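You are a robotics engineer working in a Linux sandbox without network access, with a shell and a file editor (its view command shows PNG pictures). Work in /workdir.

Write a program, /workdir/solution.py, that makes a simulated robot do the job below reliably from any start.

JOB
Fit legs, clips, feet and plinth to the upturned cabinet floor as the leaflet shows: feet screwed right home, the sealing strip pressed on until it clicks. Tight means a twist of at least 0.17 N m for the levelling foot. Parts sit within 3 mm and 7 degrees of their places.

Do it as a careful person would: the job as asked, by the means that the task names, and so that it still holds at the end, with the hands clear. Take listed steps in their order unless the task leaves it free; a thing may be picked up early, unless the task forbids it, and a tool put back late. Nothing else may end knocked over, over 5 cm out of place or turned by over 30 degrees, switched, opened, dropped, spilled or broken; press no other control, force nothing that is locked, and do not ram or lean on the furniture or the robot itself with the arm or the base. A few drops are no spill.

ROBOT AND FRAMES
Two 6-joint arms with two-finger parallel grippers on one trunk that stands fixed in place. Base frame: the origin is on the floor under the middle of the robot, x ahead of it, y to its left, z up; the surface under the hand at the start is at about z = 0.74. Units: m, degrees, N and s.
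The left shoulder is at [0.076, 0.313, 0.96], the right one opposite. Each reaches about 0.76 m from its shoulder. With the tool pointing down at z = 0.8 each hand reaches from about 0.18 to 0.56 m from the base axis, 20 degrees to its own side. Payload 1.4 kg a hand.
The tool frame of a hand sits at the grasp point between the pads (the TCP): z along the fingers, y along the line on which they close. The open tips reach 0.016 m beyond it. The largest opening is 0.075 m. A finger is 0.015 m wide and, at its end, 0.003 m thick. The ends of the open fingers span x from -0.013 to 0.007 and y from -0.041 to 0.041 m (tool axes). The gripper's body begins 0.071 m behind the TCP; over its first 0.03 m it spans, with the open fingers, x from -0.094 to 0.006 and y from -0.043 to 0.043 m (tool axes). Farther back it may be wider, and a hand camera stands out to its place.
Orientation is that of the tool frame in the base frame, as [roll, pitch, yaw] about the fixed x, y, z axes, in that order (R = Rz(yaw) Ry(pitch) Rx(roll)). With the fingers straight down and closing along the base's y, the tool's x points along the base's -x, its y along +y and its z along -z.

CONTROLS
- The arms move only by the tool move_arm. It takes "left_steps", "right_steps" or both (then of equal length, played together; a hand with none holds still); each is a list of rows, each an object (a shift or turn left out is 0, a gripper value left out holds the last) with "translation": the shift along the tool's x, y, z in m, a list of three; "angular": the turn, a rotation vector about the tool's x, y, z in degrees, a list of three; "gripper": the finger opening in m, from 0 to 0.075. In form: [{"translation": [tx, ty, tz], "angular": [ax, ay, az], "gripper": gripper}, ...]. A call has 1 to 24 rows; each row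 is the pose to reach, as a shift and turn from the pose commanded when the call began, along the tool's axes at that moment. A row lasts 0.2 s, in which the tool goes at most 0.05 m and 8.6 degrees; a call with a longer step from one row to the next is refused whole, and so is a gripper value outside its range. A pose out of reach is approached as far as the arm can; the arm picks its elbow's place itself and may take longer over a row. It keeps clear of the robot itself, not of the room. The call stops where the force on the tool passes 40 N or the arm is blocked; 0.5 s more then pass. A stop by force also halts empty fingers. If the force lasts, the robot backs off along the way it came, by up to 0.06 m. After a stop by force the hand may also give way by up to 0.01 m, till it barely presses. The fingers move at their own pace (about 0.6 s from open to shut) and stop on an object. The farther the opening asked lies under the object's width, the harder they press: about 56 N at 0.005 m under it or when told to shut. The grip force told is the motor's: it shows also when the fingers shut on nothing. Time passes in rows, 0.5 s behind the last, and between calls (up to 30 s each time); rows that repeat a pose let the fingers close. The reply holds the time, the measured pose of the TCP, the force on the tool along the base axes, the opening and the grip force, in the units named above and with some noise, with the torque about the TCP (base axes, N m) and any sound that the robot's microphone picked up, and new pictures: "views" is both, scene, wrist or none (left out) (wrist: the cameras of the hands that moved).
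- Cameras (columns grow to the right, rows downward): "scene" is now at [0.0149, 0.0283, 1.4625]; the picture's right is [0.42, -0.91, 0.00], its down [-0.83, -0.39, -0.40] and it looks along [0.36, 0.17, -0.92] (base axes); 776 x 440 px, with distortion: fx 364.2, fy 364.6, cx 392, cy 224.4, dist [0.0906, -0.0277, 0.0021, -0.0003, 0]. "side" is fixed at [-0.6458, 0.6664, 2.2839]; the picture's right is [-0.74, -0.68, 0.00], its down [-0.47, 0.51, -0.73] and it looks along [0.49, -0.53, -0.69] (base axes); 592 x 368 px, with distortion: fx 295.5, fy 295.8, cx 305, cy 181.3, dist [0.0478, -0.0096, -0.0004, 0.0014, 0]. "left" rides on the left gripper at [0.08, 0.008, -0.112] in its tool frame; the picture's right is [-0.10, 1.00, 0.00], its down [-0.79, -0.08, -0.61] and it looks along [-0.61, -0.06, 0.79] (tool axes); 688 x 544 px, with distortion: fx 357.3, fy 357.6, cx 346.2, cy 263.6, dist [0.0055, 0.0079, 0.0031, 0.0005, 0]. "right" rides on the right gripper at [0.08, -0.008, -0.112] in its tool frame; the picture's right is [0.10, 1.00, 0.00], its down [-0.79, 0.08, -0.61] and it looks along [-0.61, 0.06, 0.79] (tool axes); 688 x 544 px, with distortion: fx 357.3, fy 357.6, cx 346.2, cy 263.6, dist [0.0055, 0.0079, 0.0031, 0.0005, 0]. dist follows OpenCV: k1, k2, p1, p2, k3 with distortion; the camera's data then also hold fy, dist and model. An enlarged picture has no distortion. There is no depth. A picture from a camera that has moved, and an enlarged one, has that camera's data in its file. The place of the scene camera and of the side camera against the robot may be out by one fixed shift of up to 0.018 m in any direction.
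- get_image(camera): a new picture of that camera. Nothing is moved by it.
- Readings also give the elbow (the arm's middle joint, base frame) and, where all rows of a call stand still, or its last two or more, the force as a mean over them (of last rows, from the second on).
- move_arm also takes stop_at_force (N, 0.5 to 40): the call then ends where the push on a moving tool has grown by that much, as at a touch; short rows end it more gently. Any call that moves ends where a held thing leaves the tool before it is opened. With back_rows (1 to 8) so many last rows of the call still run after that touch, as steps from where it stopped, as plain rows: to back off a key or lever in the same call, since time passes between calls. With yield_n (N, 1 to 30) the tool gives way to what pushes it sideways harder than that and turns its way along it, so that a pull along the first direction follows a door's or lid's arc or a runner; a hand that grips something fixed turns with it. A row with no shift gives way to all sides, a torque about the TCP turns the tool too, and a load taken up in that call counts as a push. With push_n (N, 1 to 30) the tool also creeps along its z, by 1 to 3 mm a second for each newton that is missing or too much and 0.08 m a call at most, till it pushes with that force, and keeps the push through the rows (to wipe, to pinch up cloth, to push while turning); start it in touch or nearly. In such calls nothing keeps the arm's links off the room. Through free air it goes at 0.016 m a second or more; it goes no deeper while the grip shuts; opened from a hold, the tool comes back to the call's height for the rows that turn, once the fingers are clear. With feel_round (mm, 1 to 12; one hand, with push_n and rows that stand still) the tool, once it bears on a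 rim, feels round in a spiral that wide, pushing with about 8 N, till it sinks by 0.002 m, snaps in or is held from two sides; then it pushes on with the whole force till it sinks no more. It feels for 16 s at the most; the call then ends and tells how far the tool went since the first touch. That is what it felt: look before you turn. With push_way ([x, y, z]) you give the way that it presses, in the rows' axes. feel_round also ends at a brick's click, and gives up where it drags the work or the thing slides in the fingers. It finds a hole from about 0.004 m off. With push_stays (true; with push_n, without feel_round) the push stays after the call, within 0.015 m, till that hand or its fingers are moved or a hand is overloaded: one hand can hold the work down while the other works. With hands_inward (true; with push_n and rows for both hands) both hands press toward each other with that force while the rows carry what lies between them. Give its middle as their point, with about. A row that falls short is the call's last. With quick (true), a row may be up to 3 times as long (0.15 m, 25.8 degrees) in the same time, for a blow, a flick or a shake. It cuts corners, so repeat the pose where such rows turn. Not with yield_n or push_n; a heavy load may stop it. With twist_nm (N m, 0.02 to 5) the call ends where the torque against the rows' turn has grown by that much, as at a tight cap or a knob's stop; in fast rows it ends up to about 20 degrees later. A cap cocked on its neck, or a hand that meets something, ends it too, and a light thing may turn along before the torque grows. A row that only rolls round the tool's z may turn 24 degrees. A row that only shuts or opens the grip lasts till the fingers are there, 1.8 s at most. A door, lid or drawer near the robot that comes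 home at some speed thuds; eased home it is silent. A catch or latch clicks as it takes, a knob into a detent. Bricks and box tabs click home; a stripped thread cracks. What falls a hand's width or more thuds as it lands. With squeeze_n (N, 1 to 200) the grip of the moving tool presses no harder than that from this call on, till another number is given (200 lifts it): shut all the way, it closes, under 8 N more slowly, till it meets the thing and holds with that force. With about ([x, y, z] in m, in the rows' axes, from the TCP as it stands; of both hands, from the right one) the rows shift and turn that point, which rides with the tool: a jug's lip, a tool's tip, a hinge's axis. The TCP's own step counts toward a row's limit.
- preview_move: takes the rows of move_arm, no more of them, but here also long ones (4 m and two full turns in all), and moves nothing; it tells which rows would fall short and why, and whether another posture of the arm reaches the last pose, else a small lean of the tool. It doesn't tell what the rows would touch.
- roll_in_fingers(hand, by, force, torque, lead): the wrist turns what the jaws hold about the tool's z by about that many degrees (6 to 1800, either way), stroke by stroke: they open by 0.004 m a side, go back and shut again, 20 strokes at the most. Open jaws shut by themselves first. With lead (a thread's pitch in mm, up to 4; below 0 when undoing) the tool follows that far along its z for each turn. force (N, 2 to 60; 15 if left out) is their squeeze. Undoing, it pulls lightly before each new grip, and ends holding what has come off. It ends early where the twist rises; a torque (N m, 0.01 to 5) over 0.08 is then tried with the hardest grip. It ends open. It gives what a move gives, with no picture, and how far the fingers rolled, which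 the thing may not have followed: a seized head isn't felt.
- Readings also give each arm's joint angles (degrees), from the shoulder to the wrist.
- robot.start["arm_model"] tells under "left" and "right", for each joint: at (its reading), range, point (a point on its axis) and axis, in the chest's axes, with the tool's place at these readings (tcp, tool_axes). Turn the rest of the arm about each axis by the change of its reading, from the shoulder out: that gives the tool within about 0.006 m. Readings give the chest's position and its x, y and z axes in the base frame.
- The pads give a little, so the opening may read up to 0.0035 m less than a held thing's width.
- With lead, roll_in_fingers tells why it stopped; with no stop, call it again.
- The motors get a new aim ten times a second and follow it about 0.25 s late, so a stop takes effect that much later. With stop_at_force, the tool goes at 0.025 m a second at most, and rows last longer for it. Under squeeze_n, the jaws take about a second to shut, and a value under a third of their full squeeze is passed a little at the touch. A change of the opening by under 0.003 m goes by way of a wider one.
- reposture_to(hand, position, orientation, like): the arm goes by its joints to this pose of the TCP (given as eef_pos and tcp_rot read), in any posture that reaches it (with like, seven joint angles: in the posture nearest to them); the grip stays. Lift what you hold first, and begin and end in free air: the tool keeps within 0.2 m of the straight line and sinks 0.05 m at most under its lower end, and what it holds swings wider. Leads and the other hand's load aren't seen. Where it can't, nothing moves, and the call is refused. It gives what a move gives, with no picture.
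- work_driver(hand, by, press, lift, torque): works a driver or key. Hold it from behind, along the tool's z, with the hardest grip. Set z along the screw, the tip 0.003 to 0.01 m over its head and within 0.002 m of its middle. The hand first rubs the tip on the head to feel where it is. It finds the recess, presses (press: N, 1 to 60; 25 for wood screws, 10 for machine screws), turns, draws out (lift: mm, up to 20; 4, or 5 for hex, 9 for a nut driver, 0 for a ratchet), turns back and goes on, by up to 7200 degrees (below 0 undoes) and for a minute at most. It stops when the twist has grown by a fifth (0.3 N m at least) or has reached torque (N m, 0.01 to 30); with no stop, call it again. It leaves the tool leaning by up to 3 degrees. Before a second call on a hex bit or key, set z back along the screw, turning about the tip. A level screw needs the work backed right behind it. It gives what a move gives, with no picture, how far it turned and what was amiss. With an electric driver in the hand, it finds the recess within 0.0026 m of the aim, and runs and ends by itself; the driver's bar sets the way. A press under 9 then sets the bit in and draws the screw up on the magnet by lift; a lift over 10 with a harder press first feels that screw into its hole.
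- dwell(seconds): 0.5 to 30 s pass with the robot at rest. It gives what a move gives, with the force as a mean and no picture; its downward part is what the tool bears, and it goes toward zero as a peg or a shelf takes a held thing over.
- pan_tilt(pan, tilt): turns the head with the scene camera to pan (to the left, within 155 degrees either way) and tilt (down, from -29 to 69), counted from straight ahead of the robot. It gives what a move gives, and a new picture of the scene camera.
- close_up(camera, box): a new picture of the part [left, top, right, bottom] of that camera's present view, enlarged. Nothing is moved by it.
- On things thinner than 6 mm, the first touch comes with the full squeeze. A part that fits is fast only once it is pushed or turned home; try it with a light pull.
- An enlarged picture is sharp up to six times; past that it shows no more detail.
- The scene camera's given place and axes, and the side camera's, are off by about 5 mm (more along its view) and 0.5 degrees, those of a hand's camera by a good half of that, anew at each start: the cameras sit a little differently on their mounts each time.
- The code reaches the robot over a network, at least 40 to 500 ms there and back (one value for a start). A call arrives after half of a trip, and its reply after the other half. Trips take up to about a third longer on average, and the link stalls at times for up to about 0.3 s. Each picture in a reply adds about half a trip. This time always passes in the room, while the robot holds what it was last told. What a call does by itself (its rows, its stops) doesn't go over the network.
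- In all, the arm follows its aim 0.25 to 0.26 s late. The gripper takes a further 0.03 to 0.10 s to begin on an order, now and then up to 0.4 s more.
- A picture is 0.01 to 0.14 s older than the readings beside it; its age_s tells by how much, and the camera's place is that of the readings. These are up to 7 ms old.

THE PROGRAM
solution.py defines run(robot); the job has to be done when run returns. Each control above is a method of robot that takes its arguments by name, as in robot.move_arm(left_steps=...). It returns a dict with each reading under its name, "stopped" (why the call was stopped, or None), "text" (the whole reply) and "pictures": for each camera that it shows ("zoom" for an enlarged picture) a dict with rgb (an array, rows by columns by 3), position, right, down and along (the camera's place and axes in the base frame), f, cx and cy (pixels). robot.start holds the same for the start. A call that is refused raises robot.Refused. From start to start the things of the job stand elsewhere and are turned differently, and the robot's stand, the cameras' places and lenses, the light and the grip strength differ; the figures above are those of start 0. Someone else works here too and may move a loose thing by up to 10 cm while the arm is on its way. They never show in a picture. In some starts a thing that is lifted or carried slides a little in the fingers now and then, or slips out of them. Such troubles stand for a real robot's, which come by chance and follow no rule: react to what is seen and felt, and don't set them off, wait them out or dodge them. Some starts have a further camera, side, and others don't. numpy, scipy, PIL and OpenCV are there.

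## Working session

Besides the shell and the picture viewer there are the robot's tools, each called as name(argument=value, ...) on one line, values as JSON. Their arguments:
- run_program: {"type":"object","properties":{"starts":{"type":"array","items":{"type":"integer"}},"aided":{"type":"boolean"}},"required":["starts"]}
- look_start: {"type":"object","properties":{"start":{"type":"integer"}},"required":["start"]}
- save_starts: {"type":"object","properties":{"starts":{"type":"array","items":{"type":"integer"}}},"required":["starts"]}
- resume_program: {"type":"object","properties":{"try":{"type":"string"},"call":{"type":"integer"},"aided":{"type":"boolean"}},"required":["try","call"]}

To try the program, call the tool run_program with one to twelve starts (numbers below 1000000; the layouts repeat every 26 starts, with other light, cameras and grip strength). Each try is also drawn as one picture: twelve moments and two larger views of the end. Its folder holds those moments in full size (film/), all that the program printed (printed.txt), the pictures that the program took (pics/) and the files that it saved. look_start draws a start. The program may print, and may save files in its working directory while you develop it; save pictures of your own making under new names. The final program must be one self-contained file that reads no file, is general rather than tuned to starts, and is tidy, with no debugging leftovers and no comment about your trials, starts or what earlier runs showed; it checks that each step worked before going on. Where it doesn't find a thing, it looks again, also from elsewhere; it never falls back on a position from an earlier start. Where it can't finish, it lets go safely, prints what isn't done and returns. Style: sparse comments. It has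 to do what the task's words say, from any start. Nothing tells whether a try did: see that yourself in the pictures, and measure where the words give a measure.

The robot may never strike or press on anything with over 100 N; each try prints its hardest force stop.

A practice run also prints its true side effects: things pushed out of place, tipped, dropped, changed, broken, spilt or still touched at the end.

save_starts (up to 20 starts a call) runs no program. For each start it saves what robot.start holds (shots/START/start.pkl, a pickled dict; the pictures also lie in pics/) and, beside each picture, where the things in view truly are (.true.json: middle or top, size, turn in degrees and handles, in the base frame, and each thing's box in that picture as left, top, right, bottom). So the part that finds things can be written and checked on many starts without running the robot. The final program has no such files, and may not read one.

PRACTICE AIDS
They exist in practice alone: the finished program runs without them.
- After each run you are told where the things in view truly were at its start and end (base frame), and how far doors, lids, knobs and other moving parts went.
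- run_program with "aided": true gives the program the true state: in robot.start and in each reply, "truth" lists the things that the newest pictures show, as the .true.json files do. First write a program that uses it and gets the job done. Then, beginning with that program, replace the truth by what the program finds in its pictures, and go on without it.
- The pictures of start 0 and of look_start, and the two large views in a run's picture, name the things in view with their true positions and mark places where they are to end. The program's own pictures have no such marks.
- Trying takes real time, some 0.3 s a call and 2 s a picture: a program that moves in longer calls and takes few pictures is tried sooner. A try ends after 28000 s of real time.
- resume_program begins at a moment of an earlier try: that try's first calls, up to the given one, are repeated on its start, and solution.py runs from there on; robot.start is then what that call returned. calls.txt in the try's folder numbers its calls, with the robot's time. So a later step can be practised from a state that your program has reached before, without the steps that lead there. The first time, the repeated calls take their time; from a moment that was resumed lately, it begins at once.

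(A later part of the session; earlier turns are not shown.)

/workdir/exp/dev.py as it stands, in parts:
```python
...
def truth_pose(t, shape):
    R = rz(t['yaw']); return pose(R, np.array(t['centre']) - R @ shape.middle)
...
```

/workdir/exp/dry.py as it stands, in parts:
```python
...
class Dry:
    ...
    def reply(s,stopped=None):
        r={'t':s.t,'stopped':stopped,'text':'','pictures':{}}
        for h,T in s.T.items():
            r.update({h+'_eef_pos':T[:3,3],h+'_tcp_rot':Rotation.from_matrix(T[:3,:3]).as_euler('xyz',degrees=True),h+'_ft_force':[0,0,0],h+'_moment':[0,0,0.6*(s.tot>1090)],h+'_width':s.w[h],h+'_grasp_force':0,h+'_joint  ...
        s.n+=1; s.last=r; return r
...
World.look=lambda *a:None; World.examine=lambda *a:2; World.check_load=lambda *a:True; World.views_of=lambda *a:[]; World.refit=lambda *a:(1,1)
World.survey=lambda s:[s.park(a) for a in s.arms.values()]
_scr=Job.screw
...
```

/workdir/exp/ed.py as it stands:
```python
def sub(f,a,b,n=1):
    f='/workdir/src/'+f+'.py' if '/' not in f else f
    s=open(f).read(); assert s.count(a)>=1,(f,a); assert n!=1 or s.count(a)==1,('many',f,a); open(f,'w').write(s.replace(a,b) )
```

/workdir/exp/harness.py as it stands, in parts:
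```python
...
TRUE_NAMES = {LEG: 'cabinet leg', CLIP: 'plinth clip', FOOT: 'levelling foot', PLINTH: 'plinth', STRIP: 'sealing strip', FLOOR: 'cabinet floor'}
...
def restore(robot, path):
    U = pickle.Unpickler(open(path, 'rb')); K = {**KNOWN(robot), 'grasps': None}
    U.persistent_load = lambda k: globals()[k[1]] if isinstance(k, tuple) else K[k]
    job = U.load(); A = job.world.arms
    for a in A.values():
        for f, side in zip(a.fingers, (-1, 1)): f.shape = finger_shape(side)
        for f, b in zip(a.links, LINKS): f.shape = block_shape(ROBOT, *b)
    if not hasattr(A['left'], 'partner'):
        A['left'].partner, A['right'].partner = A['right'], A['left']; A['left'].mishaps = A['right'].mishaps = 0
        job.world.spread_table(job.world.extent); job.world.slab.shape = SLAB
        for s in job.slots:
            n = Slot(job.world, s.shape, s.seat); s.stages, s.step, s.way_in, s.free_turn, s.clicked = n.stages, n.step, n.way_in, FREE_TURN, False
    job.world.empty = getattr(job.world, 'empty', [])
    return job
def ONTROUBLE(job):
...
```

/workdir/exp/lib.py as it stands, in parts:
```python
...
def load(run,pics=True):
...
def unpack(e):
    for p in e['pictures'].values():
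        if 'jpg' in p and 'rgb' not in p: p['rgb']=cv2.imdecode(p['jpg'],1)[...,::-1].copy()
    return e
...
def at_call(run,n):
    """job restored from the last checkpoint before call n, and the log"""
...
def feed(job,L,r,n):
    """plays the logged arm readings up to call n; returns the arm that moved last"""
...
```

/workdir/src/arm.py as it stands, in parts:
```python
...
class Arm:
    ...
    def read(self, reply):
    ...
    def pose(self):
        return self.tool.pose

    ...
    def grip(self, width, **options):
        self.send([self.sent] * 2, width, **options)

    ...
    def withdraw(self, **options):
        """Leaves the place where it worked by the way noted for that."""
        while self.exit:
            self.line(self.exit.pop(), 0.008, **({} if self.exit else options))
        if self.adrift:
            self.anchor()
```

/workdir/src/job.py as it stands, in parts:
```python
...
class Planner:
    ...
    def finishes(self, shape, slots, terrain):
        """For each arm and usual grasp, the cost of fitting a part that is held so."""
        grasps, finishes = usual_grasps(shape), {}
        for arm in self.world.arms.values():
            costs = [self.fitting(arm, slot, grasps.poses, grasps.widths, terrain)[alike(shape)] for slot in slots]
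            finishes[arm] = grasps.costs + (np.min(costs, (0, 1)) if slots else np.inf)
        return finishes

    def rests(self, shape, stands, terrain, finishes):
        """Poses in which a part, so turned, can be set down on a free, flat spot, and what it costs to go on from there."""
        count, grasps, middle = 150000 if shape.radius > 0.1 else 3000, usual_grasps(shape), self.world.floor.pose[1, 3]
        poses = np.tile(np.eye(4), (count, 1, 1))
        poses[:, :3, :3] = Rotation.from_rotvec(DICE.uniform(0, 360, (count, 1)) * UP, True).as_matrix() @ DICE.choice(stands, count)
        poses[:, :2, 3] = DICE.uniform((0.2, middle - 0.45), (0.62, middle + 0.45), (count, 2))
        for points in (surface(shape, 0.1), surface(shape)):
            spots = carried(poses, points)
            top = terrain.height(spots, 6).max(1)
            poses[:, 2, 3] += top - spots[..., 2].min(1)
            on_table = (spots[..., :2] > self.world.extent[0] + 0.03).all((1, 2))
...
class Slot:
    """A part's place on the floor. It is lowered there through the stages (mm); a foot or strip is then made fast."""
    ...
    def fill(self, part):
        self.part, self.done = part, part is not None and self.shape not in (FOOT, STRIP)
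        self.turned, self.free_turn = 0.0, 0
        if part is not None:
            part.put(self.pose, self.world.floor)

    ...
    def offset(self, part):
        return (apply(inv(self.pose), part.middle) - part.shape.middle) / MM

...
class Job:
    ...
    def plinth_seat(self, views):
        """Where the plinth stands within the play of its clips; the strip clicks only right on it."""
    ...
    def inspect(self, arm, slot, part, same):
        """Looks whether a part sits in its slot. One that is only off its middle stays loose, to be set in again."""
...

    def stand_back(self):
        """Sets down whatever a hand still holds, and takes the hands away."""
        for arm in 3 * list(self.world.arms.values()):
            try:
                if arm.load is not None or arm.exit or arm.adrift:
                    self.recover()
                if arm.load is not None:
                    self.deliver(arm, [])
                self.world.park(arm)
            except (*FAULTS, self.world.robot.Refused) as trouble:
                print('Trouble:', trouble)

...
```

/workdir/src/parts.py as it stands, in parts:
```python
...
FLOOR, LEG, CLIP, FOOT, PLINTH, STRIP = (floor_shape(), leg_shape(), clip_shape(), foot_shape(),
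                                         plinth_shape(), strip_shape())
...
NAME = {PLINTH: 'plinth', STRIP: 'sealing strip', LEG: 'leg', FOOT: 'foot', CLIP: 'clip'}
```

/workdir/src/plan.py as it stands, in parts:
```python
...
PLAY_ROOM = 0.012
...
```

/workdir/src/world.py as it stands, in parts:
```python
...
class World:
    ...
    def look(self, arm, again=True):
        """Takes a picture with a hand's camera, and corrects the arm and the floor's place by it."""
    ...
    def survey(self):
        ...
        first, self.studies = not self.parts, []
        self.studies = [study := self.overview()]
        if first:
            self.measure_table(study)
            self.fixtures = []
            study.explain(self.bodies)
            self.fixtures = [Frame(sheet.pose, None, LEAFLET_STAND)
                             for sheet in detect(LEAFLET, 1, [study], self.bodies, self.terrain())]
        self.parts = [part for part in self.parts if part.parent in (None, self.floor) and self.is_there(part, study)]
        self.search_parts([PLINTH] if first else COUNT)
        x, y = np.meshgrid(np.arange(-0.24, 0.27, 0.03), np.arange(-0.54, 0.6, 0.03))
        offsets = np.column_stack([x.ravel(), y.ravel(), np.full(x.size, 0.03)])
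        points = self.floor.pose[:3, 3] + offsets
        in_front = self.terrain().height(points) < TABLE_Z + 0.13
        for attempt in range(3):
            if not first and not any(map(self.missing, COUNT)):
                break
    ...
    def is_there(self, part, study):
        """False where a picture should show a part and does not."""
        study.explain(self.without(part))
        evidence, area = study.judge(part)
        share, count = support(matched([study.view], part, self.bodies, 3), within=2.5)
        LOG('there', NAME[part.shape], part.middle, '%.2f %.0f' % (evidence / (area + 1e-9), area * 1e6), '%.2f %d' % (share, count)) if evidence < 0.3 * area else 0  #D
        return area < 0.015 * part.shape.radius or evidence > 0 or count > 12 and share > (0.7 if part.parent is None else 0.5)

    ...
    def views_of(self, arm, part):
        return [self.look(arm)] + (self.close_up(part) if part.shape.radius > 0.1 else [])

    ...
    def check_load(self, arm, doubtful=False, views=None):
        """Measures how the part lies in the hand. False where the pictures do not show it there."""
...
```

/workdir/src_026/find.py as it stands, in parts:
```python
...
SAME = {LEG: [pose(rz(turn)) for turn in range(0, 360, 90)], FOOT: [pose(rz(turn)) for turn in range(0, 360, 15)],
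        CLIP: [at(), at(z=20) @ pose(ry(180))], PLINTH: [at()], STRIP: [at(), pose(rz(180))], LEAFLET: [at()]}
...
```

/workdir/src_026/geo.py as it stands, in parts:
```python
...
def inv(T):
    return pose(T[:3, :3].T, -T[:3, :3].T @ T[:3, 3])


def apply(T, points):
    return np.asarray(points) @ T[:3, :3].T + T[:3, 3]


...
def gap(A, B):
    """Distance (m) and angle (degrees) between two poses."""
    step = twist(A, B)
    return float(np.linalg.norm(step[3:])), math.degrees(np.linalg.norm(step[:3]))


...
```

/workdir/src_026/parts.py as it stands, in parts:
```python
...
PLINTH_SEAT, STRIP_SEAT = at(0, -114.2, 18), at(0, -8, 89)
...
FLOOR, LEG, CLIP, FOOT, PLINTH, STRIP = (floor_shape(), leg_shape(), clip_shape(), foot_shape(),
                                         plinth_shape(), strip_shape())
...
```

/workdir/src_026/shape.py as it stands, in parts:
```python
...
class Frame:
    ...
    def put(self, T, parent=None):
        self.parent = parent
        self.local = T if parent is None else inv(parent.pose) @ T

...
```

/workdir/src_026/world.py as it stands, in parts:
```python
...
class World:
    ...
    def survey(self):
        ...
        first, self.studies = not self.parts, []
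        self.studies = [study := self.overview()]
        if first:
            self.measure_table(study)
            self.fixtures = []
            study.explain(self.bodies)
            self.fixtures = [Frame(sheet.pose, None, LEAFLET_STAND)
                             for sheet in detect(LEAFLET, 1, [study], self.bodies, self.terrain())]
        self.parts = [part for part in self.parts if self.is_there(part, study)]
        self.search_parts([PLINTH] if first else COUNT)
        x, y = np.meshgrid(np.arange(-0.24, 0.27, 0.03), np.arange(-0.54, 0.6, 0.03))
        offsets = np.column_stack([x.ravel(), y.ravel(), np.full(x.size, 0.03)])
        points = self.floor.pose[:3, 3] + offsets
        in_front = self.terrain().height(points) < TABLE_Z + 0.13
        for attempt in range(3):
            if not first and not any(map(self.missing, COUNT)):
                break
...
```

```bash
cd /workdir; sed -n 282,292p src/arm.py; cat src/parts.py tools/verdict.py exp/bench_long.py exp/ed.py tools/dryall.sh
```

```text
    def correct(self, T, point, share=0.75):
        """Trims the wrist by its sag under the plinth, and the big joints by the miss of a point. Returns the miss."""
        spot, lag = apply(self.pose, point), (self.goal - self.g)[3:]
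        miss, sag = apply(T, point) - spot, (lag - lag.clip(-0.008, 0.008)) * (self.load is not None and self.load.shape is PLINTH)
        J, wrist = np.hsplit(jacobian(*chain(self.hand, self.g)[1:], spot)[3:], 2)
        step = np.linalg.solve(J.T @ J + 0.001 * np.eye(3), J.T @ (miss - wrist @ sag))
        self.trim = np.clip(self.trim + share * np.append(step, sag), -TRIM, TRIM)
        return miss

    def steer(self, poses, point=(0, 0, 0)):


# ---------------------------------------------------------------- the things (sizes in mm)

TABLE_Z = 0.74
SOCKETS = [(x, y) for y in (-80, 80) for x in (-105, 105)]
LEG_SEAT, CLIP_SEAT, FOOT_SEAT, LEG_TOP = 21.0, 20.3, 79.3, 94.0
PLINTH_SEAT, STRIP_SEAT = at(0, -114.2, 18), at(0, -8, 91)


def floor_shape():
    s = Shape(6)
    s.box(WHITE, (-150, 150), (-134.7, 135), (0, 18))
    s.block(BLUE, (-150, 150), (-135, -134.7), (0, 17.95))
    arrow = [(-22, -55), (22, -55), (0, -95)]
    s.solid(BLUE, [(x, y, z) for x, y in arrow for z in (17, 18.2)])
    for i in range(3):
        s.line((*arrow[i - 1], 18.2), (*arrow[i], 18.2))
    for x, y in SOCKETS:
        s.square(BLACK, 62, (18, 21), x, y)
        s.collar(BLACK, 35.5, 23, (21, 38), x, y)
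    return s.done()


def board_shape(side):
    s = Shape(6)
    s.box(WOOD, (-125, 125), (-165, 165), (0, 12))
    for y in (20, 115):
        s.collar(WOOD, 44, 24, (12, 31), 85 * side, y)
    if side > 0:
        for x, y in itertools.product((-105.5, -78.5), (-67, 53)):
            s.box(WOOD, (x, x + 8), (y, y + 14), (12, 32))
    return s.done()


def leg_shape():
    s = Shape(3)
    s.chamfer(BLACK, (22.1, 18), (3, 0))
    s.square(BLACK, 22.1, (3, 17))
    s.square(BLACK, 36, (17, CLIP_SEAT))
    s.square(BLACK, 30, (CLIP_SEAT, 43.5))
    s.chamfer(BLACK, (30, 26), (43.5, 46.6))
    s.cylinder(BLACK, 27.8, (46.6, 81.5))
    s.cylinder(BLACK, 21.7, (81.5, LEG_TOP))
    return s.done()


def clip_shape():
    s = Shape(2.5)
    s.collar(ORANGE, 40, 31.7, (0, 20))
    s.box(ORANGE, (-3, 3), (-27.2, -20), (1.8, 18.4))
    s.box(ORANGE, (-9.1, 9.1), (-31.3, -27.2), (1.8, 18.4))
    return s.done()


def foot_shape():
    s = Shape(3)
    s.cylinder(GREY, 36.1, (0, 18.7))
    s.cylinder(BLACK, 22, (-0.1, 1))
    s.cylinder(GREY, 49, (18.7, 29))
    s.cylinder(GREY, 41.7, (29, 31))
    return s.done()


def plinth_shape():
    s = Shape(5)
    s.box(BROWN, (-150, 150), (-16, 0), (0, 100))
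    for x in (-105, 105):
        s.box(STEEL, (x - 24, x + 24), (0, 2), (13.5, 60.3))
        for k in (-1, 1):
            s.box(STEEL, (x + k * 10.5, x + k * 14.6), (2, 7.8), (13.5, 60.3))
            s.box(STEEL, (x + k * 4.45, x + k * 14.6), (7.8, 11.7), (13.5, 60.3))
    return s.done()


def strip_shape():
    s = Shape(2.5)
    s.block(PALE, (-150, 150), (-11.3, 11.3), (11, 14))
    for k in (-1, 1):
        s.block(PALE, (-150, 150), (k * 8.8, k * 11.3), (0, 11))
    s.outline((-150, 150), (-11.3, 11.3), (0, 14))
    s.outline((-150, 150), (-8.8, 8.8), (0, 11))
    return s.done()


def leaflet_shape(material):
    s = Shape(8)
    sheet = [(-210, 0, 0), (210, 0, 0), (210, 151, 262), (-210, 151, 262)]
    s.solid(material, sheet + [(x, y + 3, z) for x, y, z in sheet])
    s.solid(UNKNOWN, [(x, y, z) for x in (-190, 190) for y, z in ((6, 0), (140, 232), (193, 0))])
    for i in range(4):
        s.line(sheet[i - 1], sheet[i])
    return s.done()


FINGER = [(14.7, -5.9, 6.0, 2.9), (-15, -27.6, 8.0, 6.6), (-42, -58, 10.7, 14.5), (-55, -90, 12, 18.7), (-69, -95, 6, 28)]


def finger_shape(side):
    s = Shape()
    cuts = [[(a, 0, z), (b, 0, z), (b, side * thick, z), (a + 3, side * thick, z)] for z, a, b, thick in FINGER]
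    for near, far in zip(cuts, cuts[1:]):
        s.solid(ROBOT, near + far)
    return s.done()


def block_shape(material, *blocks):
    s = Shape()
    for block in blocks:
        s.block(material, *block)
    return s.done()


FLOOR, LEG, CLIP, FOOT, PLINTH, STRIP = (floor_shape(), leg_shape(), clip_shape(), foot_shape(),
                                         plinth_shape(), strip_shape())
LEAFLET, LEAFLET_STAND = leaflet_shape(WHITE), leaflet_shape(UNKNOWN)
HAND = block_shape(ROBOT, ((-94, 8), (-62, 62), (-110, -67)), ((-76, -12), (-32, 32), (-200, -110)))
SLAB = block_shape(ROBOT, ((-150, 144), (-420, 420), (810, 842)), *(((0, 120), (y, y + 120), (842, 1010)) for y in (-360, 240)))
SLAB_SHADE = block_shape(ROBOT, ((-150, 176), (-445, 445), (810, 860)))
NAME = {PLINTH: 'plinth', STRIP: 'sealing strip', LEG: 'leg', FOOT: 'foot', CLIP: 'clip'}
# verdict.py NNN [starts] -> strict check of each run's end state against the last truth in its log
exec(open('/workdir/exp/lib.py').read())
import re
def verdict(run):
    L=load(run,False); txt=open(f'/workdir/runs/{run}/out.txt').read(); bad=[]; info=[]
    seen=[e['truth'] for e in L if e.get('truth') and e['pictures']]
    last=[t for t in seen if any(x['name']=='cabinet floor' for x in t)]
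    T=max(last[-6:],key=len); f=next(x for x in T if x['name']=='cabinet floor'); M=inv(truth_pose(f,FLOOR))
    def things(name): return [(apply(M,np.array(t['centre']))*1e3,(t['yaw']-f['yaw']+180)%360-180,t['tilt']) for t in T if t['name']==name]
    want={'cabinet leg':[(x,y,68) for x,y in SOCKETS],'plinth clip':[(x,y-5.65,51.5) for x,y in SOCKETS[:2]],'levelling foot':[(x,y,115.8) for x,y in SOCKETS],'plinth':[(0,-116.35,68)],'sealing strip':[(0,-122.2,116)]}
    for name,spots in want.items():
        got=things(name); worst=0
        for s in spots:
            if not got: bad.append('no '+name); continue
            p,yaw,tilt=min(got,key=lambda g:np.linalg.norm(g[0]-s)); d=p-s; worst=max(worst,np.linalg.norm(d))
            if np.linalg.norm(d)>3.2 or abs(d[2])>1.6 or (tilt>5 and not(name=='plinth clip' and tilt>175)): bad.append('%s d%s tilt %d'%(name,d.round(1),tilt))
            if name in('plinth','sealing strip'): info.append('%s %s'%(name[-5:],d[:2].round(1)))
        if name not in('plinth','sealing strip'): info.append('%s %.1f'%(name[-4:].strip(),worst))
    if not any('snap' in e.get('text','').lower().split('truth')[0] for e in L): bad.append('NO SNAP')
    print(run,'OK ' if not bad else 'BAD',' '.join(info),'troubles',txt.count('TROUBLE'),'t %.0f'%max(e.get('t',0) for e in L),bad or '',flush=True)
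for n in sys.argv[1:]:
    for p in sorted(glob.glob(f'/workdir/runs/{n}*' if '_' not in n else f'/workdir/runs/{n}'),key=lambda p:int(p.split('start')[-1])):
        try: verdict(os.path.basename(p))
        except Exception as e: print(p,'error',repr(e))
exec(open('/workdir/exp/lib.py').read())
import re,io,contextlib
# replays examine / check_load / after-insert refit of long parts; prints errors against truth in the part's axes
def err(part,r,W):
    T=[t for t in r.truth if t['name']==TRUE_NAMES[part.shape]]
    if not T or r.floor is None: return None
    t=T[0]; d=apply(W.floor.pose@inv(truth_pose(r.floor,FLOOR)),t['centre'])-part.middle
    return np.r_[part.pose[:3,:3].T@d*1e3, angle(part.pose[:3,2],UP)-t['tilt']]
name=sys.argv[1]; shape={'strip':STRIP,'plinth':PLINTH}[name]; ims=[]
for run in sys.argv[2:]:
    txt=open(f'/workdir/runs/{run}/out.txt').read()
    ev=sorted({(int(c),k) for c,k in re.findall(r'\[(\d+) \d+\] (refit|examine) '+NAME[shape],txt)})
    fitted={int(c) for c in re.findall(r'\[(\d+) \d+\] (?:FITTED '+NAME[shape]+'|TROUBLE the '+NAME[shape]+' is not in its place)',txt)}
    cps=[int(p[-8:-4]) for p in sorted(glob.glob(f'/workdir/runs/{run}/cp*.pkl'))]; seg=None; out=[]
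    for c,k in ev:
        if not any(p<c for p in cps): continue
        s=max(p for p in cps if p<c)
        if s!=seg:
            job,L,r=at_call(run,s); W=job.world; seg=s; studies=[]; dead=False
            for e in L[:s+1]:
                if e.get('truth') and e['pictures']: r.floor=next((t for t in e['truth'] if t['name']=='cabinet floor'),r.floor)
            part=next((p for p in W.parts if p.shape is shape),None); _l=W.look; W.look=lambda a,again=False,_l=_l:_l(a,False)
        if part is None or dead: continue
        zoom=L[c]['call']=='close_up'; arm=None
        with contextlib.redirect_stdout(io.StringIO()) as so:
            try:
                while r.n<c-zoom:
                    a=feed(job,L,r,r.n+1); e=L[r.n]
                    if a is None: continue
                    arm=a; g=e['kw'][a.hand+'_steps'][-1].get('gripper')
                    if g==0 and a.load is None and a.grip_force>20 and 0.012<a.width<0.03:
                        G=inv(part.pose)@a.pose; U=usual_grasps(shape); a.partner.load=None
                        y=np.array([0,np.sign(G[1,1]),0]); z=unit(G[:3,2]*[1,0,1]); G=pose(np.stack([np.cross(y,z),y,z],1),[G[0,3],U.poses[0,1,3],G[2,3]]); a.hold(part,G)
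                    if g and g>0.02 and a.load is not None and a.grip_force<10: part.put(part.pose); a.load=None
                    if a.picture is not None and r.n<c-zoom: W.look(a)
                truth=r.truth
                if zoom: r.close_up=lambda **kw:unpack(L[c])
                t0=time.time(); tag='?'
                if k=='examine': tag='ex %.2f'%W.examine(arm,part,studies)
                elif arm.load is not None: arm.mishaps=0; tag='held %d m%d'%(W.check_load(arm,shape is PLINTH),arm.mishaps)
                elif c in fitted:
                    slot=next(s for s in job.slots if s.shape is shape); same=min(SAME[shape],key=lambda S:gap(slot.pose@S,part.pose)[1]); views=W.views_of(arm,part); part.put(slot.pose@same); part.expect(spreads(1.5,(0.8,0.8,5)))
                    sh,_=W.refit(views,part,spreads(2,(2,2,6))); tag='seat %.2f %d'%(sh,slot.holds(part))
                else: continue
            except Trouble as tr: tag='TROUBLE'; dead=True
        e=err(part,r,W); bad=e is not None and (np.linalg.norm(e[:3])>(3 if tag[:2]=='se' else 5) or abs(e[3])>3.5) or tag in('TROUBLE',) or tag.startswith('held 0') or tag.endswith('m2')
        out.append('%s%d %s %s'%('**' if bad else '',c,tag,'' if e is None else ','.join('%.0f'%(round(v)+0.0) for v in e)) if bad or os.environ.get('ALL') else '.')
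        if os.environ.get('V')==str(c): print(so.getvalue())
    print(run,' '.join(out),flush=True)
def sub(f,a,b,n=1):
    f='/workdir/src/'+f+'.py' if '/' not in f else f
    s=open(f).read(); assert s.count(a)>=1,(f,a); assert n!=1 or s.count(a)==1,('many',f,a); open(f,'w').write(s.replace(a,b) )
#!/bin/bash
cd /workdir; for r in "$@"; do echo $r; done | xargs -P2 -I{} sh -c 'python3 exp/dry.py {} q 2>&1 | sed "s/  */ /g" | cut -c1-150 > out/dry_{}.txt'
for r in "$@"; do cat out/dry_$r.txt | grep -v "SCREW\|All parts\|FETCH" ; done
```

```bash
cd /workdir; cat > /tmp/e.py <<'EOF'
exec(open('/workdir/exp/ed.py').read())
s=open('/workdir/src/job.py').read()
a=s.index("        for arm in self.world.arms.values():\n            part, arm.load = arm.load, None\n"); b=s.index("    def stand_back")
s=s[:a]+'''        for arm in self.world.arms.values():
            if arm.load is not None and arm.load.shape is STRIP and self.clicked:
                arm.load.put(arm.load.pose)
                arm.load = None
            for _ in range(2):
                with contextlib.suppress(Trouble):
                    arm.grip(arm.width + (PLAY_ROOM + 0.003) * (arm.grip_force > 3) if arm.load is None else 0.0)
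                    break
            if arm.load is not None and arm.width < 0.006:
                self.world.parts.remove(arm.load)
                arm.load = None
            arm.mishaps += arm.load is not None
            arm.withdraw()

'''+s[b:]
open('/workdir/src/job.py','w').write(s)
sub('world',"self.parts = [part for part in self.parts if part.parent in (None, self.floor) and self.is_there(part, study)]","self.parts = [part for part in self.parts if self.is_there(part, study)]")
h='/workdir/exp/harness.py'
s=open(h).read(); a=s.index("    if not hasattr(A['left'], 'partner'):"); b=s.index("    return job")
s=s[:a]+'''    if not hasattr(job, 'brackets_unseen'):
        job.brackets_unseen = False
        for a in A.values(): a.snapped = False
        for s in job.slots:
            if s.shape is STRIP: s.seat = PLINTH_SEAT @ STRIP_SEAT
            n = Slot(job.world, s.shape, s.seat); s.stages, s.step, s.way_in, s.aim, s.leeway = n.stages, n.step, n.way_in, n.aim, n.leeway
'''+s[b:]
open(h,'w').write(s)
d='/workdir/exp/dry.py'
sub(d,"r={'t':s.t,'stopped':stopped,'text':'','pictures':{}}","r={'t':s.t,'stopped':stopped,'text':'heard: snap' if any(f.function=='click' for f in inspect.stack(0)) and any(f.function=='press' for f in inspect.stack(0)) else '','pictures':{}}")
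sub(d,"World.survey=","Job.plinth_seat=lambda *a:PLINTH_SEAT\nWorld.survey=")
EOF
python3 /tmp/e.py; cat src/vision.py | sed -n 1,302p
```

```text
# ---------------------------------------------------------------- fitting shapes to pictures

# For each material, lit and shaded: log brightness, warmth and hue against white, then their spreads.
LOOKS = np.array([
    [[-1.15, -0.012, 0.008, 0.42, 0.022, 0.016], [-1.85, 0.05, 0.005, 0.33, 0.065, 0.035]],
    [[0.00, -0.03, 0.000, 0.15, 0.035, 0.018], [-0.60, 0.00, 0.000, 0.40, 0.040, 0.018]],
    [[-0.60, -0.28, -0.010, 0.15, 0.030, 0.020], [-1.50, -0.26, 0.000, 0.25, 0.050, 0.030]],
    [[-0.48, 0.215, -0.064, 0.14, 0.028, 0.016], [-1.05, 0.24, -0.058, 0.35, 0.055, 0.020]],
    [[-0.85, 0.24, -0.003, 0.28, 0.040, 0.017], [-1.15, 0.35, -0.030, 0.22, 0.030, 0.018]],
    [[-0.65, 0.45, -0.010, 0.17, 0.070, 0.045], [-1.45, 0.59, -0.020, 0.33, 0.100, 0.060]],
    [[-0.45, 0.00, 0.000, 0.19, 0.018, 0.012], [-1.05, 0.07, -0.005, 0.28, 0.065, 0.018]],
    [[-0.17, -0.012, -0.004, 0.13, 0.018, 0.012], [-0.55, 0.03, -0.003, 0.25, 0.040, 0.014]],
    [[-0.70, 0.03, 0.000, 0.25, 0.035, 0.015], [-1.30, 0.06, 0.000, 0.28, 0.045, 0.020]],
    [[-1.30, 0.00, 0.000, 0.50, 0.050, 0.030], [-1.30, 0.00, 0.000, 0.50, 0.050, 0.030]],
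    [[-0.82, -0.16, -0.030, 0.16, 0.020, 0.015], [-1.45, -0.15, -0.025, 0.35, 0.040, 0.025]],
    [[-0.80, 0.00, 0.000, 0.90, 0.300, 0.100], [-0.80, 0.00, 0.000, 0.90, 0.300, 0.100]]], np.float32)
TONES = LOOKS[:, 0, :3]
EMPHASIS, SHADE = np.array([1.0, 3.4, 3.0], np.float32), np.array([0.6, 0, 0])
DICE = np.random.default_rng(0)


def tones(rgb):
    log = np.log(np.maximum(rgb, 0) + np.float32(14))
    return log @ np.array([[1 / 3, 0.5, 0.77], [1 / 3, 0, -1.41], [1 / 3, -0.5, 0.64]], np.float32)


def likelihoods(tone):
    """The log likelihood of each material at each pixel of a white-balanced picture."""
    planes = np.ascontiguousarray(np.moveaxis(tone, -1, 0))

    def likelihood(look):
        miss = sum(((plane - mean) / spread) ** 2 for plane, mean, spread in zip(planes, look, look[3:]))
        return -np.log(look[3:]).sum() - 5.5 * np.log1p(miss / 8)

    return np.stack([np.maximum(likelihood(lit), likelihood(shaded)) for lit, shaded in LOOKS])


def camera_pose(picture):
    u, _, v = np.linalg.svd(np.stack([picture['right'], picture['down'], picture['along']], 1))
    return pose(u @ v, picture['position'])


class View:
    """An undistorted picture taken by the camera whose pose is the given frame."""

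    def __init__(self, picture, frame):
        self.frame = frame
        self.f = np.array([picture['f'], picture.get('fy', picture['f'])], float)
        self.c = np.array([picture['cx'], picture['cy']], float) - 0.5
        self.rgb = np.ascontiguousarray(picture['rgb'])
        self.size = np.array(self.rgb.shape[1::-1])
        if 'dist' in picture:
            K = np.array([[self.f[0], 0, self.c[0]], [0, self.f[1], self.c[1]], [0, 0, 1]])
            grid = cv2.initUndistortRectifyMap(K, np.array(picture['dist'], float), None, K,
                                               tuple(self.size), cv2.CV_32FC1)
            self.rgb = cv2.remap(self.rgb, *grid, cv2.INTER_CUBIC, borderMode=cv2.BORDER_REPLICATE)
        self.smooth = cv2.GaussianBlur(self.rgb.astype(np.float32), (0, 0), 0.6)
        self.tones, self.hiders = {2: cv2.pyrDown(tones(self.smooth))}, []
        for blur in (4, 8):
            self.tones[blur] = cv2.pyrDown(self.tones[blur // 2])

    def tone(self, pixels, blur):
        return (tones(lookup(self.smooth, pixels)) if blur == 1 else lookup(self.tones[blur], pixels / blur)) * EMPHASIS

    def project(self, points):
        q = apply(inv(self.frame.pose), points)
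        return q[..., :2] / np.maximum(q[..., 2:], 0.01) * self.f + self.c, q[..., 2]

    def rays(self, pixels):
        q = (np.asarray(pixels, float) - self.c) / self.f
        return unit(np.concatenate([q, np.ones_like(q[..., :1])], -1) @ self.frame.pose[:3, :3].T)

    def ground(self, pixels, z):
        eye, rays = self.frame.pose[:3, 3], self.rays(pixels)
        return eye + rays * (z - eye[2]) / np.minimum(rays[..., 2:], -1e-3)

    def inside(self, pixels, margin=3):
        return ((pixels > margin) & (pixels < self.size - 1 - margin)).all(-1)

    def sees(self, body):
        q = apply(inv(self.frame.pose), body.middle)
        return (abs(q[:2] - (self.size / 2 - self.c) / self.f * q[2])
                < self.size / 2 / self.f * q[2] + 1.6 * body.shape.radius).all()


def lookup(image, pixels):
    flat = pixels.reshape(len(pixels), -1, 2).astype(np.float32)
    out = cv2.remap(image, flat, None, cv2.INTER_LINEAR, borderMode=cv2.BORDER_REPLICATE)
    return out.reshape(pixels.shape[:-1] + image.shape[2:])


def render(view, bodies, stride, box=None):
    """Inverse depth and material of the bodies at every stride-th pixel of a box of the view."""
    low, high = (np.zeros(2, int), (view.size - 1) // stride + 1) if box is None else box
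    u, v = (((np.arange(low[i], high[i]) * stride - view.c[i]) / view.f[i]).astype(np.float32) for i in (0, 1))
    near, label = np.zeros((len(v), len(u)), np.float32), np.full((len(v), len(u)), UNKNOWN, np.uint8)
    to_camera = inv(view.frame.pose)
    for body in bodies:
        T = to_camera @ body.pose
        for planes, (material, corners) in zip(body.shape.planes @ inv(T), body.shape.solids):
            q = apply(T, corners)
            if q[:, 2].max() < 0.01:
                continue
            spots = (q[:, :2] / np.maximum(q[:, 2:], 1e-4) * view.f + view.c) / stride - low
            (a, b), (c, d) = np.clip([spots.min(0), spots.max(0) + 1], 0, high - low).astype(int)
            planes = planes[planes[:, :3].any(1)]
            front = planes[:, 3] > 0
            if a < c and b < d and front.any():
                k = (-planes[:, :3] / (planes[:, 3:] + 1e-12)).astype(np.float32)[:, :, None, None]
                w = (k[:, 0] * u[a:c] + k[:, 2]) + k[:, 1] * v[b:d, None]
                enter = w[front].min(0)
                hit = enter > np.maximum(w[~front].max(0, initial=0), near[b:d, a:c])
                near[b:d, a:c][hit], label[b:d, a:c][hit] = enter[hit], material
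    return near, label


def agreement(seen, change):
    """How well a change of tone seen across an edge bears out the expected one, from 0 to 1."""
    size = np.sqrt(np.einsum('...i,...i', change, change)) + 1e-6
    along = np.einsum('...i,...i', seen, change) / size
    cosine = along / (np.sqrt(np.einsum('...i,...i', seen, seen)) + 1e-6)
    return np.clip(along / np.minimum(0.45 * size, 0.5), 0, 1) * np.clip(cosine / 0.6, 0, 1)


class Edges:
    """The edge points of a body that a view should show, and the change of tone across each."""

    def __init__(self, view, body, bodies, solids, most=260):
        self.view, self.body = view, body
        T, eye = body.pose, view.frame.pose[:3, 3]
        lines = body.shape.edges(apply(inv(T), eye))
        points = apply(T, lines[:, :3])
        pixels, depth = view.project(points)
        along = view.project(points + MM * lines[:, 3:] @ T[:3, :3].T)[0] - pixels
        keep = np.flatnonzero(view.inside(pixels) & (depth > 0.04)
                              & (np.linalg.norm(along, axis=1) > 0.25 * MM * view.f[0] / np.maximum(depth, 0.01)))
        keep = keep[np.linspace(0, len(keep) - 1, min(len(keep), 3 * most)).astype(int)]
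        normal = unit(along[keep] @ np.array([[0.0, 1], [-1, 0]]))
        span = np.maximum(1.0, 0.45 * MM * view.f[0] / depth[keep])[:, None]
        rays = view.rays(np.concatenate([pixels[keep] - span * normal, pixels[keep] + span * normal]))
        far, solid, face = (a.reshape(2, len(keep), *a.shape[1:]) for a in solids.cast(eye, rays))
        hits = eye + rays.reshape(2, -1, 3) * far[..., None]
        own = ((solids.owner[solid] == bodies.index(body))
               & (abs(((hits - points[keep]) * face).sum(-1)) < 0.6 * MM)
               & (np.linalg.norm(hits - points[keep], axis=-1) < 0.012))
        behind = far > np.linalg.norm(points[keep] - eye, axis=1) - 0.002
        material = solids.materials[solid]
        tone = TONES[material] + SHADE * (np.maximum(face[..., 2:], 0) - 1)
        change = (tone[1] - tone[0]) * EMPHASIS
        strong = (np.linalg.norm(change, axis=1) > 0.35) & (material != UNKNOWN).all(0) & (material[0] != material[1])
        crease = ((face[0] * face[1]).sum(1) < 0.8) | (abs(far[0] - far[1]) > 0.02)
        good = np.flatnonzero(own.any(0) & (own | behind).all(0) & (strong | crease))
        good = good[np.linspace(0, len(good) - 1, min(len(good), most)).astype(int)]
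        self.local, self.normal = lines[keep[good], :3], normal[good]
        self.changes, self.strong, self.materials = change[None, good], strong[good], material[:, good]
        self.clear = self.strong
        if body.parent is not None and body.parent.shape is HAND:
            # A held part may lie in the hand's deep shade, and show against anything in the room.
            shade = (own[0, good, None] * 1.0 - own[1, good, None]) * [1.0, 0, 0]
            self.changes = np.concatenate([self.changes, self.changes + shade])
            self.clear = self.strong | (self.materials == UNKNOWN).any(0)
        self.found, self.trust = pixels[keep[good]], np.zeros(len(good))

    def pixels(self):
        return self.view.project(apply(self.body.pose, self.local))[0]

    def match(self, radius):
        """Finds the picture's edge near each point, within radius pixels."""
        if not len(self.local):
            return
        steps = np.arange(-math.ceil(radius) - 3, math.ceil(radius) + 4.0)
        middle = self.pixels()
        track = middle[:, None] + steps[None, :, None] * self.normal[:, None]
        side = 1.2 * (self.normal @ np.array([[0.0, 1], [-1, 0]]))[:, None]
        profile = sum(lookup(self.view.smooth, track + k * side) for k in (-1, 0, 1)) / 3
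        slope = np.linalg.norm(profile[:, 4:-2] - profile[:, 2:-4], axis=-1)
        before = np.linalg.norm(profile[:, 3:-3] - profile[:, 1:-5], axis=-1)
        after = np.linalg.norm(profile[:, 5:-1] - profile[:, 3:-3], axis=-1)
        tone = tones(profile) * EMPHASIS
        seen = tone[:, 5:-1] - tone[:, 1:-5]
        plain = 0.5 * np.clip((np.linalg.norm(seen, axis=-1) - 0.06) / 0.2, 0, 1)
        alike = (self.materials[0] == self.materials[1])[:, None]
        plain = np.where(alike & (np.linalg.norm(seen[..., 1:], axis=-1) > 0.25 + 0.5 * abs(seen[..., 0])), 0, plain)
        score = np.where(self.strong[:, None], agreement(seen, self.changes[:, :, None]).max(0), plain)
        score = score * ((slope >= before) & (slope > after) & (slope > 4)) * self.view.inside(track[:, 3:-3], 2)
        best = (score * np.exp(-0.7 * (steps[3:-3] / radius) ** 2)).argmax(1)
        pick = np.arange(len(best)), best
        fine = 0.5 * (before[pick] - after[pick]) / (before[pick] + after[pick] - 2 * slope[pick] - 1e-6)
        self.found = middle + (steps[3:-3][best] + np.clip(fine, -0.5, 0.5))[:, None] * self.normal
        self.trust = score[pick]

    def misses(self):
        return ((self.found - self.pixels()) * self.normal).sum(1)

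    def rows(self, free):
        """How each point moves across its edge with the free frames."""
        C = self.view.frame.pose
        points = apply(self.body.pose, self.local)
        q = apply(inv(C), points)
        n = self.normal * self.view.f / q[:, 2:]
        pull = np.concatenate([n, -(n * q[:, :2]).sum(1, keepdims=True) / q[:, 2:]], 1) @ C[:3, :3].T
        J = np.zeros((len(points), 6 * len(free)))
        for i, frame in enumerate(free):
            sign = int(self.body.rides(frame)) - int(self.view.frame.rides(frame))
            if sign:
                T = frame.pose
                J[:, 6 * i:6 * i + 3] = sign * np.cross(points - T[:3, 3], pull) @ T[:3, :3]
                J[:, 6 * i + 3:6 * i + 6] = sign * pull @ T[:3, :3]
        return J


def trace(views, targets, bodies, most=260):
    traced = []
    for view in views:
        solids = Solids(bodies + view.hiders)
        traced += [Edges(view, body, bodies, solids, most) for body in targets if view.sees(body)]
    return [edges for edges in traced if len(edges.local)]


def fit(views, targets, bodies, free, radii=(8, 4, 2.5, 2), most=260):
    """Moves the free frames till the targets' edges lie on those of the pictures."""
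    for radius in radii:
        traced = trace(views, targets, bodies, most)
        for edges in traced:
            edges.match(radius)
        for width in (0.6, 0.4, 0.3):
            H, b = np.zeros((6 * len(free),) * 2), np.zeros(6 * len(free))
            for edges in traced:
                miss, J = edges.misses(), edges.rows(free)
                w = edges.trust / (1 + (miss / (width * radius)) ** 2) ** 2 / max(1.0, 0.4 * radius) ** 2
                H += J.T @ (J * w[:, None])
                b += J.T @ (w * miss)
            for i, frame in enumerate(free):
                own = slice(6 * i, 6 * i + 6)
                H[own, own] += frame.weight
                b[own] += frame.weight @ twist(frame.local, frame.prior)
            for frame, step in zip(free, np.linalg.solve(H, b).reshape(-1, 6)):
                frame.local = twisted(frame.local, step)
    spread = np.linalg.inv(H)
    for i, frame in enumerate(free):
        frame.spread = spread[6 * i:6 * i + 6, 6 * i:6 * i + 6]
    return traced


def support(traced, body=None, within=1.3):
    """The share of the clear edge points that the pictures bear out, and their number."""
    hits = [(edges.trust * (abs(edges.misses()) < within))[edges.clear] > 0.3
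            for edges in traced if body is None or edges.body is body]
    hits = np.concatenate(hits) if hits else np.zeros(0)
    return hits.sum() / max(len(hits), 1), len(hits)


def poses_of(twists):
    T = np.tile(np.eye(4), (len(twists), 1, 1))
    T[:, :3, :3], T[:, :3, 3] = Rotation.from_rotvec(twists[:, :3]).as_matrix(), twists[:, 3:]
    return T


class Rater:
    """Tells how well one picture's clear edge points bear out each of many steps of a frame."""

    def __init__(self, traced, frame, steps):
        view = self.view = traced[0].view
        parts = [(apply(e.body.pose, e.local), e.normal, e.changes.swapaxes(0, 1), e.strong, e.clear) for e in traced]
        points, normal, changes, strong, clear = (np.concatenate(part) for part in zip(*parts))
        some = np.flatnonzero(clear)[np.linspace(0, clear.sum() - 1, min(clear.sum(), 130)).astype(int)]
        points, self.changes, self.strong = points[some], changes[some].astype(np.float32).swapaxes(0, 1), strong[some]
        beside = points + view.project(points)[1][:, None] / view.f[0] * (normal[some] @ view.frame.pose[:3, :2].T)
        self.local = apply(inv(frame.pose), np.concatenate([points, beside])).astype(np.float32)
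        self.seen_from = inv(view.frame.pose) @ frame.pose
        self.scatter = np.median(self.pixels(steps)[0].std(0).max(-1))

    def pixels(self, steps):
        q, f, c = carried((self.seen_from @ steps).astype(np.float32), self.local), self.view.f, self.view.c
        return np.split(q[..., :2] / np.maximum(q[..., 2:], 0.01) * f.astype(np.float32) + c.astype(np.float32), 2, 1)

    def rate(self, steps, width):
        spots, beside = self.pixels(steps)
        blur = 2 ** int(np.clip(np.log2(width * self.scatter / 2.5 + 1e-6), 0, 3))
        across = (beside - spots) * (0.5 + blur)
        seen = self.view.tone(spots + across, blur) - self.view.tone(spots - across, blur)
        score = agreement(seen, self.changes[:, None]).max(0)
        score[:, ~self.strong] = np.minimum(np.linalg.norm(seen[:, ~self.strong], axis=-1), 0.7)
        return score * self.view.inside(spots)


def search(traced, frame, spread, count=500):
    """Moves a body, or the camera, to the pose within this spread that the pictures bear out best."""
    root, draws = np.linalg.cholesky(spread), DICE.normal(size=(count, 6)) * (np.arange(count) > 0)[:, None]
    groups = [list(group) for _, group in itertools.groupby(traced, lambda edges: edges.view)]
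    raters = [Rater(group, frame, poses_of(draws @ root.T)) for group in groups if sum(e.clear.sum() for e in group) >= 8]
    for width in 0.5 ** np.arange(10 * bool(raters)):
        steps = poses_of(draws @ root.T)
        score = np.hstack([rater.rate(steps, width) for rater in raters]).mean(1) - 0.004 * (draws ** 2).sum(1)
        best = draws[np.argsort(-score)[:count // 25]]
        if all(width * rater.scatter <= 2.5 for rater in raters):
            step = steps[score.argmax()]
            frame.local = frame.local @ (inv(step) if frame is raters[0].view.frame else step)
            break
        draws = best[np.arange(count) % len(best)] + width / 2 * DICE.normal(size=(count, 6))
        draws[:len(best)] = best
```

```bash
cd /workdir; cat > exp/bench_seat.py <<'EOF'
exec(open('/workdir/exp/lib.py').read())
import re,io,contextlib
# replays the strip's look over the plinth and the plinth's inspection; errors against truth in the floor's axes
def tru(r,name):
    t=next(t for t in r.truth if t['name']==name); return apply(inv(truth_pose(r.floor,FLOOR)),np.array(t['centre']))*1e3
for run in sys.argv[1:]:
  txt=open(f'/workdir/runs/{run}/out.txt').read(); out=[]
  for shape in (PLINTH,STRIP):
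    ev=sorted({int(c) for c in re.findall(r'\[(\d+) \d+\] refit '+NAME[shape],txt)})
    fitted={int(c) for c in re.findall(r'\[(\d+) \d+\] (?:FITTED '+NAME[shape]+'|TROUBLE the '+NAME[shape]+' is not in its place)',txt)}
    cps=[int(p[-8:-4]) for p in sorted(glob.glob(f'/workdir/runs/{run}/cp*.pkl'))]; seg=None
    segs={max(p for p in cps if p<c) for c in fitted}
    for c in ev:
        s=max(p for p in cps if p<c)
        if s not in segs: continue
        if s!=seg:
            job,L,r=at_call(run,s); W=job.world; seg=s
            for e in L[:s+1]:
                if e.get('truth') and e['pictures']: r.floor=next((t for t in e['truth'] if t['name']=='cabinet floor'),r.floor)
            part=next((p for p in W.parts if p.shape is shape),None); _l=W.look; W.look=lambda a,again=False,_l=_l:_l(a,False)
        zoom=L[c]['call']=='close_up'; arm=None; slot=next(s for s in job.slots if s.shape is shape)
        with contextlib.redirect_stdout(io.StringIO()) as so:
          try:
            while r.n<c-zoom:
                a=feed(job,L,r,r.n+1)
                if a is None: continue
                arm=a; g=L[r.n]['kw'][a.hand+'_steps'][-1].get('gripper')
                if g and g>0.02 and a.load is not None and a.grip_force<10: part.put(part.pose); a.load=None
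                if a.picture is not None and r.n<c-zoom: W.look(a)
            if zoom: r.close_up=lambda **kw:unpack(L[c]); r.truth=L[c].get('truth') or r.truth
            mid=lambda p:apply(inv(W.floor.pose),p.middle)*1e3
            if arm.load is not None:
                views=W.views_of(arm,part); W.check_load(arm,False,views); t=tru(r,TRUE_NAMES[shape])
                if np.linalg.norm(slot.offset(part))<(30 if shape is STRIP else 45):
                    if shape is STRIP:
                        job.plinth_seat(views); P=next(s.part for s in job.slots if s.shape is PLINTH); tp=tru(r,'plinth')
                        out.append('| seat est %s true %s relerr %s'%((mid(P)-(0,-116.35,68))[:2].round(1),(tp-(0,-116.35,68))[:2].round(1),((mid(part)-mid(P))-(t-tp))[:2].round(1)))
                    else: out.append('held err %s'%(mid(part)-t).round(1))
            elif c in fitted:
                same=min(SAME[shape],key=lambda S:gap(slot.pose@S,part.pose)[1]); slot.fill(None)
                with contextlib.suppress(Trouble): job.inspect(arm,slot,part,same); part.put(part.pose)
                est=re.findall(r'INSPECT [a-z ]+(\[.*?\])',so.getvalue())[-1]
                out.append('insp %s true %s'%(est,(tru(r,TRUE_NAMES[shape])-((0,-116.35,68) if shape is PLINTH else (0,-122.2,116))).round(1)))
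          except Trouble as tr: out.append('TROUBLE')
  print(run[4:],re.sub(' +',' ',' '.join(out)),flush=True)
EOF
ls runs | grep ^026; (python3 exp/bench_seat.py 026_start{3,4,10,12,13,15} > out/b1.txt 2>&1 &  python3 exp/bench_seat.py 026_start{16,17,18,22,24,25} > out/b2.txt 2>&1; wait); cat out/b1.txt out/b2.txt
```

```text
026_start10
026_start12
026_start13
026_start15
026_start16
026_start17
026_start18
026_start22
026_start24
026_start25
026_start3
026_start4
start3 insp [-0.33 0.56 1.29] true [-0.9 0.1 0. ] | seat est [-1.2 1.3] true [-0.9 0.1] relerr [ 1. -1.] insp [-0.14 0.51 0.98] true [-0.6 0. -0. ]
start4 held err [-0.1 -0.4 1.2] insp [2.96 0.09 0.47] true [3. 0.4 0. ] | seat est [2.6 0.8] true [3. 0.4] relerr [ 0.7 -0.1] insp [-1.03 0.26 1.25] true [-1. 0.2 -0. ]
start10 held err [-1. 0.7 -0.2] insp [-0.48 0.47 -0.44] true [0.1 0.3 0. ] | seat est [0. 0.5] true [0.1 0.3] relerr [ 0.1 -0.1] TROUBLE
start12 held err [ 0.6 1. -0.4] insp [-2.79 -0.23 -0.32] true [-3. -0.7 0. ] | seat est [-2.7 -0. ] true [-3. -0.7] relerr [ 0.5 -0. ] insp [ 0.25 -0.33 1.53] true [ 0. -0.8 -0. ]
start13 held err [-0.5 0.4 -0.3] insp [ 2.41 -0.52 1.3 ] true [3. 0.4 0. ] | seat est [2.7 0.6] true [3. 0.4] relerr [ 0.3 -0.3] insp [-0.66 0.31 0.56] true [-0.7 0.1 -0. ]
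start15 held err [-0.4 -0.1 0. ] insp [ 2.13 0.52 -0.56] true [2.9 0.7 0. ] | seat est [2.2 0.3] true [2.9 0.7] relerr [0.3 0.7] insp [-3.34 1.33 0.35] true [-2.5 2. -0. ]
start16 
start17 held err [ 0.3 0.4 -0.2] insp [ 0.04 -0.93 0.27] true [-1.1 -1.6 -0. ] | seat est [-0.1 -0.3] true [-1.1 -1.6] relerr [-0.1 -1.3] | seat est [-0.2 -0.3] true [-1.1 -1.6] relerr [ 0. -0.6] insp [-0.52 -0.84 1.39] true [-0.2 -1.8 -0. ]
start18 held err [0.4 0.3 0.5] insp [-2.04 -0.89 -0.14] true [-2.9 -1.8 0. ] | seat est [-2.1 -0.5] true [-2.9 -1.8] relerr [ 0.2 -1.3] insp [-1.14 -1.57 1.99] true [-2.7 -2. -0. ]
start22 held err [-0.3 -0.1 -0.2] insp [-2.4 1.17 -0.53] true [-2.1 1.6 0. ] | seat est [-2.2 1.3] true [-2.1 1.6] relerr [ 0.5 -0.1] insp [-2.08 1.07 0.33] true [-2.1 1.4 -0. ]
start24 held err [-0.8 -0. -1.3] insp [ 2.32 -0.44 -0.59] true [ 2. -0.6 0. ] | seat est [ 1.9 -0.8] true [ 2. -0.6] relerr [-0.1 -0.4] insp [-2.45 -0.59 -0.17] true [-2. -0.8 -0. ]
start25 held err [-0.4 1.5 -0.4] insp [-0.75 -0.32 -0.35] true [-0.9 -1.8 0. ]
```

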